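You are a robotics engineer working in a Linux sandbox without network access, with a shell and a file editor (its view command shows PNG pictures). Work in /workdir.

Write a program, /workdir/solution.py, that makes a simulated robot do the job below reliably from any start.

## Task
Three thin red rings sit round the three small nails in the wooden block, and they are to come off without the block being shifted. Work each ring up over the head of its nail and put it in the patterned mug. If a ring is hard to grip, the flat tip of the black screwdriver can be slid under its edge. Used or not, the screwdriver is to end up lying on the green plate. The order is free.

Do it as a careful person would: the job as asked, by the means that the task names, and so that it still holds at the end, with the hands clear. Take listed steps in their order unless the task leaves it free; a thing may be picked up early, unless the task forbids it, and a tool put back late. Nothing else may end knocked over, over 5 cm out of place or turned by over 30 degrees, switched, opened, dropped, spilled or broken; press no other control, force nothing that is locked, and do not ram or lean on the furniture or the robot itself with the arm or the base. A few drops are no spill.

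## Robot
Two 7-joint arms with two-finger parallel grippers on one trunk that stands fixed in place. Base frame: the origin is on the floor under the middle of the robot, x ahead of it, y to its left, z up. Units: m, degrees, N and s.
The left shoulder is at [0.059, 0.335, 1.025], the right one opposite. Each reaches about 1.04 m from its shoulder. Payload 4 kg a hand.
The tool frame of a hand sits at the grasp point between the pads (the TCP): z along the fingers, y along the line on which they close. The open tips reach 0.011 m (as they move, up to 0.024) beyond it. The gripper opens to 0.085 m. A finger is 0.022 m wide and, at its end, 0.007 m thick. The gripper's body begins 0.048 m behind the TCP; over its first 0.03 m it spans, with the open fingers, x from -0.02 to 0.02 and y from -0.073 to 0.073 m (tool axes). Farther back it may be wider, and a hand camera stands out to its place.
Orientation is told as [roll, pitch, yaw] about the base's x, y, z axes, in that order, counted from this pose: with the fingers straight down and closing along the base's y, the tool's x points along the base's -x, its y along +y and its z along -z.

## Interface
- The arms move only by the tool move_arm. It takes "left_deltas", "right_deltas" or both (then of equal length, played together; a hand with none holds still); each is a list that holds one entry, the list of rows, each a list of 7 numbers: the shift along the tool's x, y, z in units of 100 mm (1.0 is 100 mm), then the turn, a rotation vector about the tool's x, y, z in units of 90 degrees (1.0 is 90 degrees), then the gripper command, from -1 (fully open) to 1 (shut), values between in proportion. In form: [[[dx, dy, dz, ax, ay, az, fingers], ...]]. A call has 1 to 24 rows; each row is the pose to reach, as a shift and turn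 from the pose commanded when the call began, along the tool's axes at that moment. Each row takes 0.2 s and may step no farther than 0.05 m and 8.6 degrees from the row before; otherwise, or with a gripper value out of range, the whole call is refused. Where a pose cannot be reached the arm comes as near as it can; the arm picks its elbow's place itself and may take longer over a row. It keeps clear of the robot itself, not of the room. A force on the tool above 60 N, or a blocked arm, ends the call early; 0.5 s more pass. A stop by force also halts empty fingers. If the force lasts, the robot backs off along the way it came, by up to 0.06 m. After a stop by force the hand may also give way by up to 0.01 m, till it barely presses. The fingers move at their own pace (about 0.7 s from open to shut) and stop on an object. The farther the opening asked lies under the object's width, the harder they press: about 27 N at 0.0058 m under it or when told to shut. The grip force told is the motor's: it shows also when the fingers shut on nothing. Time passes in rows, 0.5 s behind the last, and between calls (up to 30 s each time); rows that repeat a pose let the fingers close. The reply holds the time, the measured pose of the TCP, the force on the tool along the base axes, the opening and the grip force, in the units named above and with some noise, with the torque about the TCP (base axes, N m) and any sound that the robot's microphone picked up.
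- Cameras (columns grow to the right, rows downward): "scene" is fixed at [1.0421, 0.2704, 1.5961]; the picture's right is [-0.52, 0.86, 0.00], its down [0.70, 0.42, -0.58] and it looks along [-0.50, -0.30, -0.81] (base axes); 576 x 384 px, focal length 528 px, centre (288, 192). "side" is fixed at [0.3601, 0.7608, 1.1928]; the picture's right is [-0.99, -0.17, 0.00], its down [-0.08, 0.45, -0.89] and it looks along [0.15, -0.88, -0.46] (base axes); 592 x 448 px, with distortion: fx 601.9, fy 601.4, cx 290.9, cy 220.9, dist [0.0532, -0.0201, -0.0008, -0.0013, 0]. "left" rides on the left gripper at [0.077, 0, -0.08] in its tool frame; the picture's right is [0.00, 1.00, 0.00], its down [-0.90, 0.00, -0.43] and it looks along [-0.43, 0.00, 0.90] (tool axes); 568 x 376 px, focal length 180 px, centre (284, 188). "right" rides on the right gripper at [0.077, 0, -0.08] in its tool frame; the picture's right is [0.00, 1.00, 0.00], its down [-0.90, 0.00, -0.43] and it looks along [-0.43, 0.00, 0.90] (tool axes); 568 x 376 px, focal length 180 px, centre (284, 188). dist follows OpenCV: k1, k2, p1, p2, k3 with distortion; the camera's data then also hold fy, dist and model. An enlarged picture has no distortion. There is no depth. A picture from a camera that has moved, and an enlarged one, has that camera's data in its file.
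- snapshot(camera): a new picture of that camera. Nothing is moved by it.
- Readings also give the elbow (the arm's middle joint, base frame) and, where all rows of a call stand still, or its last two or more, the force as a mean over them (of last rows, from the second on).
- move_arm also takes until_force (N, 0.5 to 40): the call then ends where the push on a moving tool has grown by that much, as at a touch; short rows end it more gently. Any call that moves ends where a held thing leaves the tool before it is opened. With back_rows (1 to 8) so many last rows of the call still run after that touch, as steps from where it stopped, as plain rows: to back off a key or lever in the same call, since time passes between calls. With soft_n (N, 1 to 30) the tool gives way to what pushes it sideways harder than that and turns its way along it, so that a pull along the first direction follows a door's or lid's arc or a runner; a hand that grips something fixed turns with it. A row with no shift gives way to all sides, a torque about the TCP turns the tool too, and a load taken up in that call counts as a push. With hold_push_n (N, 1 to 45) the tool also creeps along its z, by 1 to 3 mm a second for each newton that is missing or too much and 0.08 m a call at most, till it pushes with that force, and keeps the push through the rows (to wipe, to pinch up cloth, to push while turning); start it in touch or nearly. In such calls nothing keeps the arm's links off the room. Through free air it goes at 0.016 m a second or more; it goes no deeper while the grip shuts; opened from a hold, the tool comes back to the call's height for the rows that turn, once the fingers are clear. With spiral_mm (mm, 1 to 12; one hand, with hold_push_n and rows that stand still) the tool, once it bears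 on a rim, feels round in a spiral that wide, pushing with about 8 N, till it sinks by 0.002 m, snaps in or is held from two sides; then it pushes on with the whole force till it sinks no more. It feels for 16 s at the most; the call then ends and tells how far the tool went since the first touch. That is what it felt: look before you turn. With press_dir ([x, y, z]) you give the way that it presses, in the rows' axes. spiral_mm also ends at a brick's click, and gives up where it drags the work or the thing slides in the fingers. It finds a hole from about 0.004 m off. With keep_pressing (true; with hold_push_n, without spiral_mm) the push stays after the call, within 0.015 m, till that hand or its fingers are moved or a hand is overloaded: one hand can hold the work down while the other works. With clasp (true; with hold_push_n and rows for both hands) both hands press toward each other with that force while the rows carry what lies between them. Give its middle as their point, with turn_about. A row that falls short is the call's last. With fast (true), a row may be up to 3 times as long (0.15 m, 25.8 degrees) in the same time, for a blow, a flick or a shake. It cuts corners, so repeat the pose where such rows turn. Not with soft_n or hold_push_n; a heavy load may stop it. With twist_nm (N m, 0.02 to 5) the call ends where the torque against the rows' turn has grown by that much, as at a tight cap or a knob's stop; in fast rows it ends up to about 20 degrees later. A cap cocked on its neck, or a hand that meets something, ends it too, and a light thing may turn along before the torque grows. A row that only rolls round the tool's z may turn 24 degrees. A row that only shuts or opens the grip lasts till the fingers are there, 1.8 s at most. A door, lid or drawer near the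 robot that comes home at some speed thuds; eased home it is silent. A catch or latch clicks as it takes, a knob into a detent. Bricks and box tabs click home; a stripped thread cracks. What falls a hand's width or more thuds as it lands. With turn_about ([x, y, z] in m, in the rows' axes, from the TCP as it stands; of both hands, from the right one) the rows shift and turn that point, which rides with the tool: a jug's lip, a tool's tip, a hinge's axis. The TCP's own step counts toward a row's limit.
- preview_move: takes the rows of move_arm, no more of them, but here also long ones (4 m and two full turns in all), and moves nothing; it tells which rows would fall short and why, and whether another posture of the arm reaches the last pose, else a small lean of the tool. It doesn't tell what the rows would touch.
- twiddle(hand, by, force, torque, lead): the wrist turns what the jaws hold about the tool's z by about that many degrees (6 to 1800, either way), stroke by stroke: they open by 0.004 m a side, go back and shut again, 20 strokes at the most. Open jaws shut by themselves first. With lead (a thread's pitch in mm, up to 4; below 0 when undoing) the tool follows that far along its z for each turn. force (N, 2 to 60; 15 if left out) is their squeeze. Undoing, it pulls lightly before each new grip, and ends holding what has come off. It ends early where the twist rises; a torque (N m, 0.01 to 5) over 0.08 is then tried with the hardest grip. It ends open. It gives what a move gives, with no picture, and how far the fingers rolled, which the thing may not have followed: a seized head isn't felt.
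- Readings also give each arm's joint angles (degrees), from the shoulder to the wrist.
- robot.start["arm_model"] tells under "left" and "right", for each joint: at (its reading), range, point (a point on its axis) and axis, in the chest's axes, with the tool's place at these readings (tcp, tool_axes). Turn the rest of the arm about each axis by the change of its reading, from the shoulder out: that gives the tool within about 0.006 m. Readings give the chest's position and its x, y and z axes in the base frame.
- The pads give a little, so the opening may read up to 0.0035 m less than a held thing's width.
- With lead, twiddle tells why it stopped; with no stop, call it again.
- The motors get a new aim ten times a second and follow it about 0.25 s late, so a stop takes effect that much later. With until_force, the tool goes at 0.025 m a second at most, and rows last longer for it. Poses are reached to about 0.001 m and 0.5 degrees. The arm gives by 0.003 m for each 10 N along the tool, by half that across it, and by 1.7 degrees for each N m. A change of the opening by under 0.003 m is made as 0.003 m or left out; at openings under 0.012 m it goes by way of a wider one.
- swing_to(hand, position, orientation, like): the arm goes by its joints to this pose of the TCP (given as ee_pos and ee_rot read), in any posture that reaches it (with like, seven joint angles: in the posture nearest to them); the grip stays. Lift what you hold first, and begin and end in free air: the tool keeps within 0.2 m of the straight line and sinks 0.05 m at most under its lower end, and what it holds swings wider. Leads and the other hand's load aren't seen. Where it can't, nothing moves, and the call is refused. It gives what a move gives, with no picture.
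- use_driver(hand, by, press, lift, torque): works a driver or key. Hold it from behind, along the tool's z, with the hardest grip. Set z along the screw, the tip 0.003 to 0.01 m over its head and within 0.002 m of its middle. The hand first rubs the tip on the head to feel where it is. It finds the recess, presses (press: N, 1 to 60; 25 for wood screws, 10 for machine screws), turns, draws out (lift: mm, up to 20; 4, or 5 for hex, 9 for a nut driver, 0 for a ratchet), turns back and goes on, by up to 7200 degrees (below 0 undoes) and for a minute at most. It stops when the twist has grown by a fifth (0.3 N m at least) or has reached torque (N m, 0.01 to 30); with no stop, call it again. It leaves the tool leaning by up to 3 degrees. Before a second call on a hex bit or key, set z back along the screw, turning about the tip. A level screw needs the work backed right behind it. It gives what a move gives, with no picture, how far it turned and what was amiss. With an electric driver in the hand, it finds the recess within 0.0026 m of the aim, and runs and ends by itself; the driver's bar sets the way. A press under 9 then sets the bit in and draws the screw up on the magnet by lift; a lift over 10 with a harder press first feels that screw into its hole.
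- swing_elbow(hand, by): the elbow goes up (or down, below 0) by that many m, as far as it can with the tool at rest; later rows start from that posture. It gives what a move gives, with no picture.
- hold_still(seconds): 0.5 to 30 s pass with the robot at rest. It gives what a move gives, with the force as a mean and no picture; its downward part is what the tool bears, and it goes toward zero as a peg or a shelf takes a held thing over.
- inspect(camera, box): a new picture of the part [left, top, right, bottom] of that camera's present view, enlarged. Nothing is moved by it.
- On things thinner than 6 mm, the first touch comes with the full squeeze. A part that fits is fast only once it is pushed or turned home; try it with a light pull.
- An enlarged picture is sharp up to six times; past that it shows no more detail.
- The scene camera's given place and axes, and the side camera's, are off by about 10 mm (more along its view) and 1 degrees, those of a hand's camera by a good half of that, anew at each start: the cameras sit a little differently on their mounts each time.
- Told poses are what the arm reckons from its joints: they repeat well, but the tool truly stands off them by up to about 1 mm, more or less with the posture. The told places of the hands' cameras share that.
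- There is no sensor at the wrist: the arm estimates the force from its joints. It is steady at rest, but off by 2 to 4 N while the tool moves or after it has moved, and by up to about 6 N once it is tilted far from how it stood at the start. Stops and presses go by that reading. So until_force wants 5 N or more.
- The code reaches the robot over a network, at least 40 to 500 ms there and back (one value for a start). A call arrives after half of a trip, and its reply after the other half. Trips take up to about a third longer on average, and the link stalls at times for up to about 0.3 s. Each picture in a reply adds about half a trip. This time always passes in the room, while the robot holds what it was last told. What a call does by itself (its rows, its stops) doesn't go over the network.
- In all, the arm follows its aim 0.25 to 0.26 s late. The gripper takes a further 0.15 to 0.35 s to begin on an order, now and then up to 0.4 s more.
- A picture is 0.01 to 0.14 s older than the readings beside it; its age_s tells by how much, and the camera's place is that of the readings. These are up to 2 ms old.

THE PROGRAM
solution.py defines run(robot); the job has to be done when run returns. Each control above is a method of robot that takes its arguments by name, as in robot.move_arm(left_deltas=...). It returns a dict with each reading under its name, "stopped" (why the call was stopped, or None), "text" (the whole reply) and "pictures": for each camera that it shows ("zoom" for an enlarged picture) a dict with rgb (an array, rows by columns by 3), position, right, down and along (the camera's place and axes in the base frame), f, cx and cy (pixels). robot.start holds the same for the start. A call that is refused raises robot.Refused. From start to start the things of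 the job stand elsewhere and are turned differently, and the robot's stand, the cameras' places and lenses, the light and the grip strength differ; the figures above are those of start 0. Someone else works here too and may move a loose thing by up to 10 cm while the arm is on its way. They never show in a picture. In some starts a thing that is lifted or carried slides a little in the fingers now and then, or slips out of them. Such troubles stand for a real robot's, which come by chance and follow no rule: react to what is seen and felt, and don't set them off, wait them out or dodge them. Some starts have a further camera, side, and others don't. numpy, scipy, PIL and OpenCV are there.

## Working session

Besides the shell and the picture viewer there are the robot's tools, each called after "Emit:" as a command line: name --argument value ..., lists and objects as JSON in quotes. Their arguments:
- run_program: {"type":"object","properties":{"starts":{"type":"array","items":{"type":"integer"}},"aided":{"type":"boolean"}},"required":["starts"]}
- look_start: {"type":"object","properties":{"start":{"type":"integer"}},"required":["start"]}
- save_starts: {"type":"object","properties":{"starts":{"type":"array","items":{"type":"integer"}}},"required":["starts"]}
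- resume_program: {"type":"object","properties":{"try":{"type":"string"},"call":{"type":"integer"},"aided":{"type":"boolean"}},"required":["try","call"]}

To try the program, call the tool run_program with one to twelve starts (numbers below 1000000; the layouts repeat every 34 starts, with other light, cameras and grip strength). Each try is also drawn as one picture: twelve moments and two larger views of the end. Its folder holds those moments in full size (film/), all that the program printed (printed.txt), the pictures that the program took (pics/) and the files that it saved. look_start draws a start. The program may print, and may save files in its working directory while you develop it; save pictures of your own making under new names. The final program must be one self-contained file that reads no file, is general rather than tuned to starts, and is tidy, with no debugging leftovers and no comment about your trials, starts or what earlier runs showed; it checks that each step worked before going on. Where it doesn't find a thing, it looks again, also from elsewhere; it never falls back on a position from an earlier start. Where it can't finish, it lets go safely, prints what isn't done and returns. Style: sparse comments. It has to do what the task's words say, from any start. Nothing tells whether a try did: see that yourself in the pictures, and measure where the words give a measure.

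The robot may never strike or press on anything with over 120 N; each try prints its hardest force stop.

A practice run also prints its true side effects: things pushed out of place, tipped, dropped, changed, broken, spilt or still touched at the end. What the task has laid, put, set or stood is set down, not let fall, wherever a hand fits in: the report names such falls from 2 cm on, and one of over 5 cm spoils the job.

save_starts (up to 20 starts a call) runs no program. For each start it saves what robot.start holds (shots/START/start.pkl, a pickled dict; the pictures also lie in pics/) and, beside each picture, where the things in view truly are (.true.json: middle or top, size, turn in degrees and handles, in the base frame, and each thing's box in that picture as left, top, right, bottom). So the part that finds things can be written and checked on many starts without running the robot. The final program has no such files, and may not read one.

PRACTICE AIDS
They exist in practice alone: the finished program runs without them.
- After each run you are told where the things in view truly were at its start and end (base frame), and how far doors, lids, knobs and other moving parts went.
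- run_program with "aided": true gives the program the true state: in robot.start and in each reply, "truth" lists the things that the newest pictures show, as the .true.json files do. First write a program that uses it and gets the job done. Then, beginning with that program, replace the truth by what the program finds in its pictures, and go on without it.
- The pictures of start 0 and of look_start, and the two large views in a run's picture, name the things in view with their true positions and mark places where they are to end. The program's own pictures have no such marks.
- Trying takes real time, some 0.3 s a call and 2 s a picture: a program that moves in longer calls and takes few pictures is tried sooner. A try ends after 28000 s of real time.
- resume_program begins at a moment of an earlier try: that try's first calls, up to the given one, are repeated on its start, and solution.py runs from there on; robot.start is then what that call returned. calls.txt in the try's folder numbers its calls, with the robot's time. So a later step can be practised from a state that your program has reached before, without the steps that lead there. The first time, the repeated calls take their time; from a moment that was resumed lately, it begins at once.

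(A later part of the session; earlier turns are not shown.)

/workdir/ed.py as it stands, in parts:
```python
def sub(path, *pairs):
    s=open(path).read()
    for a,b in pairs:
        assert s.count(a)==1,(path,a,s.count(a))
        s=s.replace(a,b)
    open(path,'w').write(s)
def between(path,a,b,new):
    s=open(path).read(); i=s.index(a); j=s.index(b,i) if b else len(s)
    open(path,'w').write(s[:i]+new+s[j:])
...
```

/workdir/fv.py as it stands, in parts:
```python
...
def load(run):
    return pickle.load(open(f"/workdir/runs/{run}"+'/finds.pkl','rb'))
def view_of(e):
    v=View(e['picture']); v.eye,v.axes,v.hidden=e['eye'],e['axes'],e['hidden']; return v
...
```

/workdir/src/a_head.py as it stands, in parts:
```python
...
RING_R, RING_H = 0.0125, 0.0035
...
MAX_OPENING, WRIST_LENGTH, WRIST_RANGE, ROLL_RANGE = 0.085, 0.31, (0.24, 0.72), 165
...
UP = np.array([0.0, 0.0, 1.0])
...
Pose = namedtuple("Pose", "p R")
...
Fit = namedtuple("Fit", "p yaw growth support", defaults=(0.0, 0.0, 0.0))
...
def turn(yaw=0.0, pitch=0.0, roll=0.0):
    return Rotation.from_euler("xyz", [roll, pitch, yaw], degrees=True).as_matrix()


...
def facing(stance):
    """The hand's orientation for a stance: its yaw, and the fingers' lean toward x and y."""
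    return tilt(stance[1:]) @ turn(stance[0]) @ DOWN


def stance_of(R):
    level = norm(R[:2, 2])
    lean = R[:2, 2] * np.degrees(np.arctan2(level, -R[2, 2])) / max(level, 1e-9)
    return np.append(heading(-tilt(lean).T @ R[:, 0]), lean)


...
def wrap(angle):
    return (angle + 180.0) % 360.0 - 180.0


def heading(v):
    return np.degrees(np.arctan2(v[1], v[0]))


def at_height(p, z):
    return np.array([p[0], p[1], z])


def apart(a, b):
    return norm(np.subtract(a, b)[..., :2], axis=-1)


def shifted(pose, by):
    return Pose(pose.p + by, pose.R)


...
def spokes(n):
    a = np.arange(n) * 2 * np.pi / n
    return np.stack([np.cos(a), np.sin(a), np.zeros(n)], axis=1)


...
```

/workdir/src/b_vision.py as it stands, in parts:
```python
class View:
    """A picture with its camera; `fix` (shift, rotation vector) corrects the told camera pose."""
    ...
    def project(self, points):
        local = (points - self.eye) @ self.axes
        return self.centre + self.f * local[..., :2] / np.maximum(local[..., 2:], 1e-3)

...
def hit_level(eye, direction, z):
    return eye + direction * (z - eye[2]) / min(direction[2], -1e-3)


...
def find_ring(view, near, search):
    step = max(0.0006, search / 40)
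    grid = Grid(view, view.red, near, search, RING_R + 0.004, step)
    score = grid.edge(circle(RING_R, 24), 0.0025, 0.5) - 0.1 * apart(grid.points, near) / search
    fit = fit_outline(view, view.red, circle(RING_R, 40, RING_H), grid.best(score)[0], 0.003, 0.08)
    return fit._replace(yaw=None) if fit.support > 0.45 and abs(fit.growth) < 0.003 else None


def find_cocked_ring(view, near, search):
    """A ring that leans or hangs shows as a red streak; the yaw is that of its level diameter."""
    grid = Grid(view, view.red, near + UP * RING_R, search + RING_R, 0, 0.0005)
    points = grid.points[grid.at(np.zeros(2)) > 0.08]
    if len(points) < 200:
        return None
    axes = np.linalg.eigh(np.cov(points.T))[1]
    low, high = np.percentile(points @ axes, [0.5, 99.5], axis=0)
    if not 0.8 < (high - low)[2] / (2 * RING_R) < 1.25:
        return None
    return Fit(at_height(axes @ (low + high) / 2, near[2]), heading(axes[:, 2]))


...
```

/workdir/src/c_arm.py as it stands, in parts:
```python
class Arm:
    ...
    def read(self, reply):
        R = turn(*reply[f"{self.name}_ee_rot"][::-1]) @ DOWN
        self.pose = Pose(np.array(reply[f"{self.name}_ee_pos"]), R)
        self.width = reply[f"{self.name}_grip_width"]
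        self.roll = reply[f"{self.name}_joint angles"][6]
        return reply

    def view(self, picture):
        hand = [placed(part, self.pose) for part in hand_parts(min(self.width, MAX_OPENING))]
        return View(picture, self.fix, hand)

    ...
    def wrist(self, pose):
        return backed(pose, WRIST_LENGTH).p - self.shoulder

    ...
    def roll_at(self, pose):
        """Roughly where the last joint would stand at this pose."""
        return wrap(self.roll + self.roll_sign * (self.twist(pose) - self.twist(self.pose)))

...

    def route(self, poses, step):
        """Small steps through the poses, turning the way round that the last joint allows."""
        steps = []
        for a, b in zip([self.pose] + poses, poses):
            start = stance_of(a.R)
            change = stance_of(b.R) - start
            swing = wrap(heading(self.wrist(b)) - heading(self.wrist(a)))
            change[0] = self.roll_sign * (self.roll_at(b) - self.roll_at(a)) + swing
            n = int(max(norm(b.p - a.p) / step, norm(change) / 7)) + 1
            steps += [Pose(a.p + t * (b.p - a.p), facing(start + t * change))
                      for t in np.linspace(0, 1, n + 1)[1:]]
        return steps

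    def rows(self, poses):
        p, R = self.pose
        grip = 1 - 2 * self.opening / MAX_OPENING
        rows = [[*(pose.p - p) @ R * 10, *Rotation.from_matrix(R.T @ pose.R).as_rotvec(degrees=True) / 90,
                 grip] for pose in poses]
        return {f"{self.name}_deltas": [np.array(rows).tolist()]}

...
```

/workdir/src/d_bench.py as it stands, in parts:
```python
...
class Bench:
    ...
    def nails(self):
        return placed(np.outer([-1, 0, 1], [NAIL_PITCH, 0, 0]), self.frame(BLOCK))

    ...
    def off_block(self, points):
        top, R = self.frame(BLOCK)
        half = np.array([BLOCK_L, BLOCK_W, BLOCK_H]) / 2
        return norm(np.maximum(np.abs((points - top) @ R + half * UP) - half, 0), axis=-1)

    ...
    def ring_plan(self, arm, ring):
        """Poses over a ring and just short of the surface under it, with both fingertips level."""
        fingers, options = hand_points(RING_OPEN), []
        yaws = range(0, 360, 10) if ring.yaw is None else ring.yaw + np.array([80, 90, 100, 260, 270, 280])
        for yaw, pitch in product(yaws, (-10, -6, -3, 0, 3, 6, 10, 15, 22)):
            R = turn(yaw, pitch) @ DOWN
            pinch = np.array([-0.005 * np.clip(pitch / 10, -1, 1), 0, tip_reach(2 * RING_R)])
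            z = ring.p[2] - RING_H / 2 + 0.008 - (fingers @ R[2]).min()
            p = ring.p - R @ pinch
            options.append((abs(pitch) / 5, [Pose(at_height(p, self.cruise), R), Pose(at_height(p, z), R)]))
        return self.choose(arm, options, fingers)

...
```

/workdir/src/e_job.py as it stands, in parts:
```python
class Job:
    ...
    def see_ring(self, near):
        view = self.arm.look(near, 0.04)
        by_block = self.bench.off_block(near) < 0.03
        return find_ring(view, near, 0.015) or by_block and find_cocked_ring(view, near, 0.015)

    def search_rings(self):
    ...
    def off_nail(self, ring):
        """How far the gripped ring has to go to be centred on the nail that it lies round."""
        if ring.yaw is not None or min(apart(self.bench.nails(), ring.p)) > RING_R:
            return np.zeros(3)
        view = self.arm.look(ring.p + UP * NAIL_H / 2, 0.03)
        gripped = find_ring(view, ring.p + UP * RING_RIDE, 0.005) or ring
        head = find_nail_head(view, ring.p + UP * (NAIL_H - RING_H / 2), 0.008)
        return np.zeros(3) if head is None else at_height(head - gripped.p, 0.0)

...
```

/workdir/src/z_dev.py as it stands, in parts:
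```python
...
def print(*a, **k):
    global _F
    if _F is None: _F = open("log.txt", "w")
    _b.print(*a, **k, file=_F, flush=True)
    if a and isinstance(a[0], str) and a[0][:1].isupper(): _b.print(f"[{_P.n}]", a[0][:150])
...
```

View /workdir/v/fv.png

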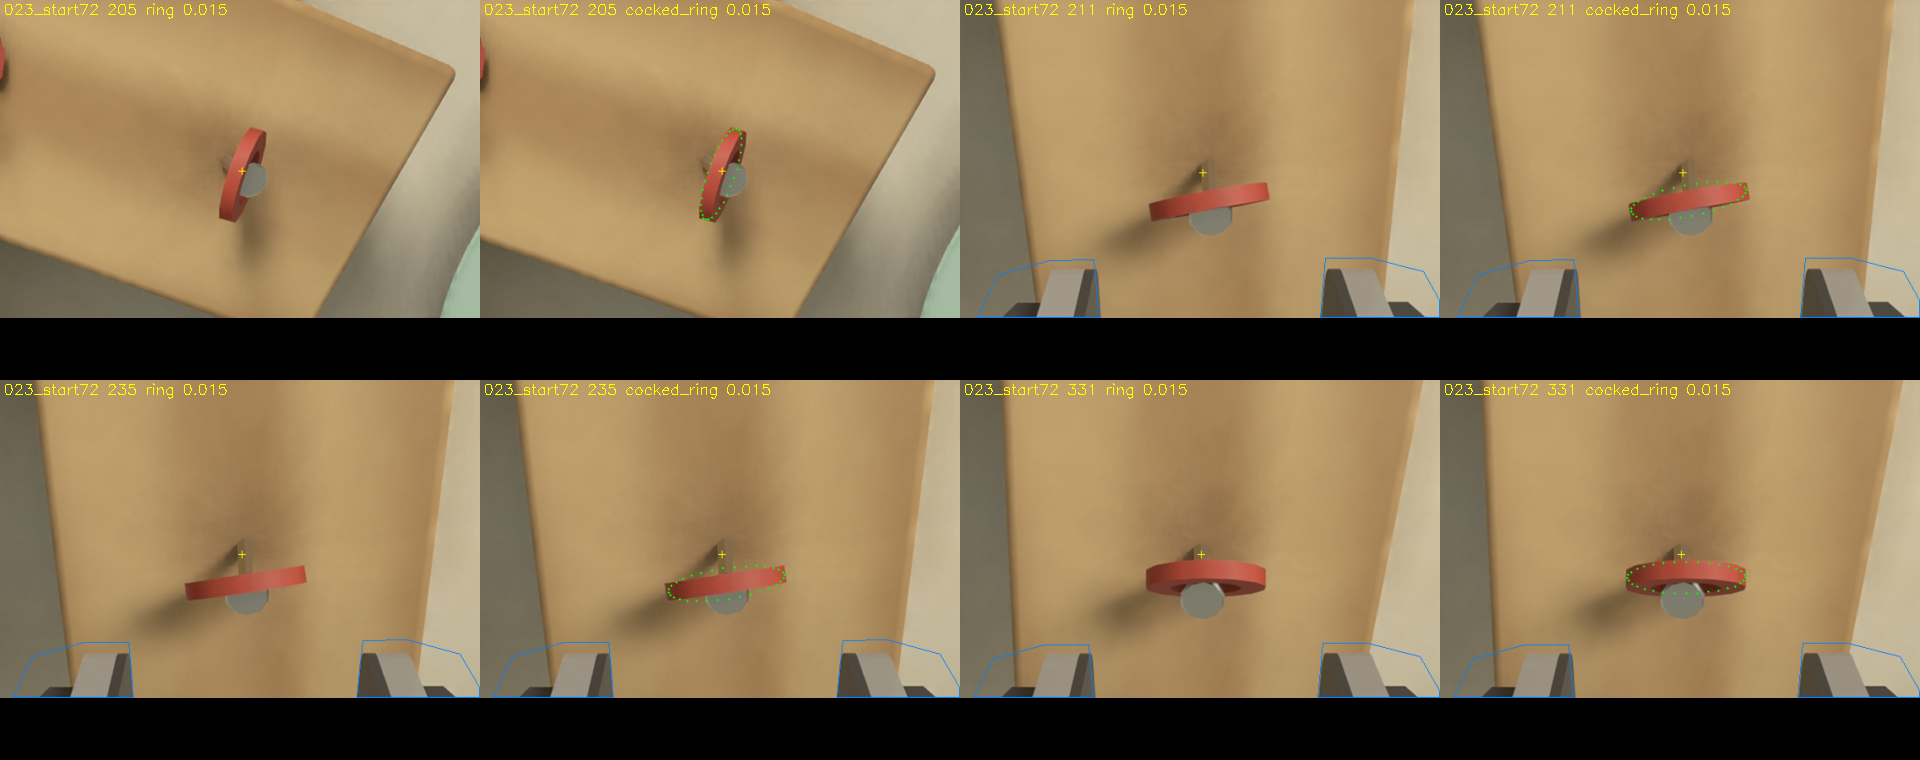

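```bash
cd /workdir && python - <<'E'
from fv import *
L=load('023_start72')
for e in L:
    if e['name']=='find_cocked_ring' or e['n'] in (187,349):
        t=[t for t in e['truth'] if t['name']=='hose washer']
        t=min(t,key=lambda t:apart(t['centre'],e['near']))
        print(e['n'],{k:v for k,v in t.items() if k not in('name','box')})
E
```

```text
187 {'centre': [0.36, -0.428, 0.749], 'size': [0.025, 0.025, 0.004], 'yaw': -135.0, 'tilt': 0, 'foot_top_z': [0.747, 0.75]}
205 {'centre': [0.36, -0.43, 0.765], 'size': [0.025, 0.025, 0.004], 'yaw': -148.0, 'tilt': 61, 'foot_top_z': [0.749, 0.781]}
211 {'centre': [0.36, -0.43, 0.765], 'size': [0.025, 0.025, 0.004], 'yaw': -148.0, 'tilt': 61, 'foot_top_z': [0.749, 0.781]}
229 {'centre': [0.36, -0.43, 0.765], 'size': [0.025, 0.025, 0.004], 'yaw': -155.0, 'tilt': 63, 'foot_top_z': [0.749, 0.782]}
235 {'centre': [0.36, -0.43, 0.765], 'size': [0.025, 0.025, 0.004], 'yaw': -155.0, 'tilt': 63, 'foot_top_z': [0.749, 0.782]}
253 {'centre': [0.36, -0.43, 0.765], 'size': [0.025, 0.025, 0.004], 'yaw': -156.0, 'tilt': 63, 'foot_top_z': [0.749, 0.782]}
259 {'centre': [0.36, -0.43, 0.765], 'size': [0.025, 0.025, 0.004], 'yaw': -156.0, 'tilt': 63, 'foot_top_z': [0.749, 0.782]}
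277 {'centre': [0.36, -0.43, 0.765], 'size': [0.025, 0.025, 0.004], 'yaw': -159.0, 'tilt': 60, 'foot_top_z': [0.75, 0.781]}
283 {'centre': [0.36, -0.43, 0.765], 'size': [0.025, 0.025, 0.004], 'yaw': -159.0, 'tilt': 60, 'foot_top_z': [0.75, 0.781]}
301 {'centre': [0.36, -0.43, 0.765], 'size': [0.025, 0.025, 0.004], 'yaw': -160.0, 'tilt': 57, 'foot_top_z': [0.75, 0.78]}
307 {'centre': [0.36, -0.43, 0.765], 'size': [0.025, 0.025, 0.004], 'yaw': -160.0, 'tilt': 57, 'foot_top_z': [0.75, 0.78]}
325 {'centre': [0.36, -0.43, 0.765], 'size': [0.025, 0.025, 0.004], 'yaw': -159.0, 'tilt': 53, 'foot_top_z': [0.75, 0.779]}
331 {'centre': [0.36, -0.43, 0.765], 'size': [0.025, 0.025, 0.004], 'yaw': -159.0, 'tilt': 53, 'foot_top_z': [0.75, 0.779]}
349 {'centre': [0.36, -0.426, 0.749], 'size': [0.025, 0.025, 0.004], 'yaw': -147.0, 'tilt': 0, 'foot_top_z': [0.747, 0.75]}
```

```bash
cd /workdir && cat ed.py build.sh && python - <<'E'
from ed import *
between(C,'    def route(self, poses, step):','    def rows(self, poses):','''    def leg(self, a, b, step):
        """Small steps from a to b, turning the way round that the last joint allows."""
        start = stance_of(a.R)
        change = stance_of(b.R) - start
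        swing = wrap(heading(self.wrist(b)) - heading(self.wrist(a)))
        change[0] = self.roll_sign * (self.roll_at(b) - self.roll_at(a)) + swing
        n = int(max(norm(b.p - a.p) / step, norm(change) / 7)) + 1
        return [Pose(a.p + t * (b.p - a.p), facing(start + t * change)) for t in np.linspace(0, 1, n + 1)[1:]]

    def route(self, poses, step):
        """Small steps through the poses; a long leg bows outward rather than pass close to the shoulder."""
        steps = []
        for a, b in zip([self.pose] + poses, poses):
            leg = self.leg(a, b, step)
            via = min(leg, key=lambda pose: norm(self.wrist(pose)))
            if apart(a.p, b.p) > 0.15 and norm(self.wrist(via)) < WRIST_RANGE[0]:
                outward = at_height(self.wrist(via), 0.0)
                via = shifted(via, outward * ((WRIST_RANGE[0] + 0.04) / norm(outward) - 1))
                leg = self.leg(a, via, step) + self.leg(via, b, step)
            steps += leg
        return steps

''')
sub(B,('''"""A ring that leans or hangs shows as a red streak; the yaw is that of its level diameter."""''','''"""A ring that leans or hangs shows as a red streak; the yaw points to its low side."""'''),
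('''    if not 0.8 < (high - low)[2] / (2 * RING_R) < 1.25:
        return None
    return Fit(at_height(axes @ (low + high) / 2, near[2]), heading(axes[:, 2]))
''','''    _, width, length = (high - low) / (2 * RING_R)
    if not 0.8 < length < 1.25:
        return None
    p = at_height(axes @ (low + high) / 2, near[2])
    # Seen from its high side the streak is thin, from its low side broad.
    return Fit(p, heading(axes[:, 1] * (axes[:, 1] @ (view.eye - p)) * (width - 0.62)))
'''))
sub(D,("ring.yaw + np.array([80, 90, 100, 260, 270, 280])","ring.yaw + np.arange(-20, 21, 10)"))
sub(J,('''        """How far the gripped ring has to go to be centred on the nail that it lies round."""
        if ring.yaw is not None or min(apart(self.bench.nails(), ring.p)) > RING_R:
            return np.zeros(3)
''','''        """How far the gripped ring has to go sideways to pass the head of its nail."""
        if ring.yaw is not None:
            return 0.006 * turn(ring.yaw)[:, 0]
        if min(apart(self.bench.nails(), ring.p)) > RING_R:
            return np.zeros(3)
'''))
E
sed -n '/def ring_plan/,/def mug_plan/p' src/d_bench.py
python - <<'E'
import os; os.chdir('/workdir')
import sys; sys.path.insert(0,'/workdir')
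from fv import *
import glob
for f in sorted(glob.glob('runs/*/finds.pkl')):
    if not os.path.exists(f.replace('finds.pkl','log.txt')) or 'find_cocked_ring s=0.015 -> [' not in open(f.replace('finds.pkl','log.txt')).read(): continue
    for e in pickle.load(open(f,'rb')):
        if e['name']=='find_cocked_ring' and e['out'] is not None:
            r=find_cocked_ring(view_of(e),e['near'],e['search'])
            t=min([t for t in e['truth'] if t['name']=='hose washer'],key=lambda t:apart(t['centre'],e['near']))
            print(f[5:18],e['n'],np.round(r.p,4),round(r.yaw),t['centre'],t['tilt'],np.round(e['eye'],3))
E
```

```text
def sub(path, *pairs):
    s=open(path).read()
    for a,b in pairs:
        assert s.count(a)==1,(path,a,s.count(a))
        s=s.replace(a,b)
    open(path,'w').write(s)
def between(path,a,b,new):
    s=open(path).read(); i=s.index(a); j=s.index(b,i) if b else len(s)
    open(path,'w').write(s[:i]+new+s[j:])
A,B,C,D,J,Z=['src/'+n+'.py' for n in 'a_head b_vision c_arm d_bench e_job z_dev'.split()]
#!/bin/bash
cd /workdir
cat src/a_head.py src/b_vision.py src/c_arm.py src/d_bench.py src/e_job.py > solution.py
[ "$1" = dev ] && cat src/z_dev.py >> solution.py
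python -c "import solution" && wc -l solution.py
    def ring_plan(self, arm, ring):
        """Poses over a ring and just short of the surface under it, with both fingertips level."""
        fingers, options = hand_points(RING_OPEN), []
        yaws = range(0, 360, 10) if ring.yaw is None else ring.yaw + np.arange(-20, 21, 10)
        for yaw, pitch in product(yaws, (-10, -6, -3, 0, 3, 6, 10, 15, 22)):
            R = turn(yaw, pitch) @ DOWN
            pinch = np.array([-0.005 * np.clip(pitch / 10, -1, 1), 0, tip_reach(2 * RING_R)])
            z = ring.p[2] - RING_H / 2 + 0.008 - (fingers @ R[2]).min()
            p = ring.p - R @ pinch
            options.append((abs(pitch) / 5, [Pose(at_height(p, self.cruise), R), Pose(at_height(p, z), R)]))
        return self.choose(arm, options, fingers)

    def mug_plan(self, arm):
023_start72/f 205 [ 0.3592 -0.4319  0.7477] -81 [0.36, -0.43, 0.765] 61 [ 0.387 -0.34   1.001]
023_start72/f 211 [ 0.36   -0.4323  0.7477] -80 [0.36, -0.43, 0.765] 61 [ 0.358 -0.359  0.898]
023_start72/f 229 [ 0.3596 -0.433   0.7477] -81 [0.36, -0.43, 0.765] 63 [ 0.352 -0.324  1.   ]
023_start72/f 235 [ 0.36   -0.4336  0.7477] -81 [0.36, -0.43, 0.765] 63 [ 0.357 -0.36   0.898]
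023_start72/f 253 [ 0.36   -0.4333  0.7477] -84 [0.36, -0.43, 0.765] 63 [ 0.353 -0.325  1.001]
023_start72/f 259 [ 0.3609 -0.4331  0.7477] -84 [0.36, -0.43, 0.765] 63 [ 0.348 -0.362  0.898]
023_start72/f 277 [ 0.36   -0.4332  0.7477] -84 [0.36, -0.43, 0.765] 60 [ 0.352 -0.325  1.001]
023_start72/f 283 [ 0.3606 -0.4327  0.7477] -84 [0.36, -0.43, 0.765] 60 [ 0.348 -0.361  0.898]
023_start72/f 301 [ 0.3596 -0.4325  0.7477] -85 [0.36, -0.43, 0.765] 57 [ 0.353 -0.324  1.001]
023_start72/f 307 [ 0.3602 -0.4327  0.7477] -84 [0.36, -0.43, 0.765] 57 [ 0.349 -0.36   0.898]
023_start72/f 325 [ 0.3598 -0.4322  0.7477] -87 [0.36, -0.43, 0.765] 53 [ 0.352 -0.325  1.001]
023_start72/f 331 [ 0.3606 -0.4316  0.7477] -87 [0.36, -0.43, 0.765] 53 [ 0.353 -0.36   0.898]
```

```bash
cd /workdir && cat runs/0[12]*/log.txt | grep "find_ring s=0.015 -> \[" | sed 's/.*gr=\([-0-9.]*\).*/\1/' | sort -n | uniq -c | tr '\n' ';'; echo; grep -c "" /dev/null; grep "find_ring s=0.015 -> \[" runs/0[12]*/log.txt | awk '{match($0,/gr=[-0-9.]*/); g=substr($0,RSTART+3,RLENGTH-3)+0; if (g>0.2||g<-0.7) print}' | cut -c1-170 | head -30
```

```text
      1 -0.6;      3 -0.5;      3 -0.4;    105 -0.3;    125 -0.2;      3 -0.1;
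0
```

```bash
cd /workdir && python - <<'E'
from ed import *
sub(B,('''    # Seen from its high side the streak is thin, from its low side broad.
    return Fit(p, heading(axes[:, 1] * (axes[:, 1] @ (view.eye - p)) * (width - 0.62)))
''','''    # Seen from its high side the streak is thin, from its low side broad or even round.
    near_side = view.eye - p if width > 0.85 * length else axes[:, 1] * (axes[:, 1] @ (view.eye - p))
    return Fit(p, heading(near_side if width > 0.62 else -near_side))
'''),("if not 0.8 < length < 1.25:","if not 0.8 < length < 1.35:"))
sub(J,('''        by_block = self.bench.off_block(near) < 0.03
        return find_ring(view, near, 0.015) or by_block and find_cocked_ring(view, near, 0.015)
''','''        ring = find_ring(view, near, 0.015)
        lies_flat = ring and ring.growth < 0.0006
        return ring if lies_flat or self.bench.off_block(near) > 0.03 else find_cocked_ring(view, near, 0.015)
'''))
E
cat > t21.py <<'E'
from fv import *
def render(eye,near,c,az,tau):
    al=(near-eye)/norm(near-eye); r=np.cross(al,[0.3,0.9,0.1]); r/=norm(r); d=np.cross(al,r)
    f=norm(near-eye)/0.08*400
    pic=dict(rgb=np.full((400,400,3),(185,150,100),np.uint8),position=eye,right=r,down=d,along=al,f=f,cx=200,cy=200)
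    v=View(pic); R=turn(az,tau)  # low side along +x of az
    im=pic['rgb']; S=spokes(48)
    for a,b in zip(S,np.roll(S,1,0)):
        P=np.array([s*q+UP*h for s in (a,b) for q in (0.0075,0.0125) for h in (-0.00175,0.00175)])@R.T+c
        cv2.fillConvexPoly(im,cv2.convexHull((v.project(P)*16).astype(np.int32)),(185,70,55),shift=4)
    return View(pic)
def see(view,near):
    ring=find_ring(view,near,0.015)
    if ring and ring.growth<0.0006: return ring
    return find_cocked_ring(view,near,0.015)
nail=np.array([0,0,0.00175])
for tau,h in ((60,0.018),(45,0.019),(75,0.0125)):
  for off in ((0.0,0.0),(0.09,0),(0.045,0)):
    out=[]
    for az in range(0,360,30):
        c=np.array([0,0,h]); eye=np.array([*off,0.254])
        near=hit_level(eye,c-eye,0.00175)
        ring=see(render(eye,near,c,az,tau),near); hand=None;n=0
        while ring and n<4:
            yaw=ring.yaw if ring.yaw is not None else (hand[1] if hand else 0)
            if hand and apart(hand[0],ring.p)<0.012 and abs(wrap(yaw-hand[1]))<12: break
            hand=(ring.p,yaw); n+=1
            eye=at_height(ring.p,0.151)-0.073*turn(yaw)[:,0]
            ring=see(render(eye,ring.p,c,az,tau),ring.p)
        out.append('None' if not ring else 'flat' if ring.yaw is None else f"{wrap(ring.yaw-az):.0f}/{n}/{apart(ring.p,c)*1000:.0f}")
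    print(tau,off,*out)
E
python t21.py
```

```text
60 (0.0, 0.0) 0/1/2 0/1/2 -0/1/2 0/1/2 -0/1/2 -0/1/2 0/1/2 0/1/2 -0/1/2 -0/1/2 0/1/2 -0/1/2
60 (0.09, 0) -0/1/2 -0/2/2 -0/2/2 -0/1/2 0/1/2 0/1/2 0/1/2 0/1/2 -0/1/2 0/1/2 0/2/2 -0/2/2
60 (0.045, 0) 0/1/2 -0/1/2 0/1/2 -0/1/2 -0/1/2 0/1/2 0/1/2 -0/1/2 -0/1/2 0/1/2 -0/1/2 -0/1/2
45 (0.0, 0.0) 0/1/2 -0/1/2 -0/1/2 0/1/2 -0/1/2 0/1/2 0/1/2 -0/1/2 -0/1/2 -0/1/2 -0/1/2 -0/1/2
45 (0.09, 0) -0/1/2 -0/2/2 0/2/2 0/3/2 1/2/2 0/1/2 0/1/2 -0/1/2 -1/2/2 -0/3/2 -0/2/2 0/2/2
45 (0.045, 0) 0/1/2 -0/2/2 1/1/2 1/2/3 1/2/2 0/2/2 -0/2/3 -0/2/2 -1/2/2 -1/2/2 -1/1/2 0/2/2
75 (0.0, 0.0) -0/2/0 0/2/0 -0/2/0 -0/2/0 0/2/1 -0/2/0 0/2/0 0/2/0 -0/2/0 -0/2/0 0/2/0 0/2/0
75 (0.09, 0) -0/1/0 -1/1/0 -1/2/0 -1/1/0 -0/1/0 0/1/0 0/1/0 0/1/0 0/1/1 1/1/0 1/2/0 2/1/0
75 (0.045, 0) -0/2/1 -0/2/0 -0/2/0 -1/1/0 -0/1/0 -0/1/0 0/1/0 0/1/0 0/1/0 1/1/0 1/2/0 0/2/0
```

```bash
cd /workdir && ./build.sh dev
```

```text
1275 solution.py
```

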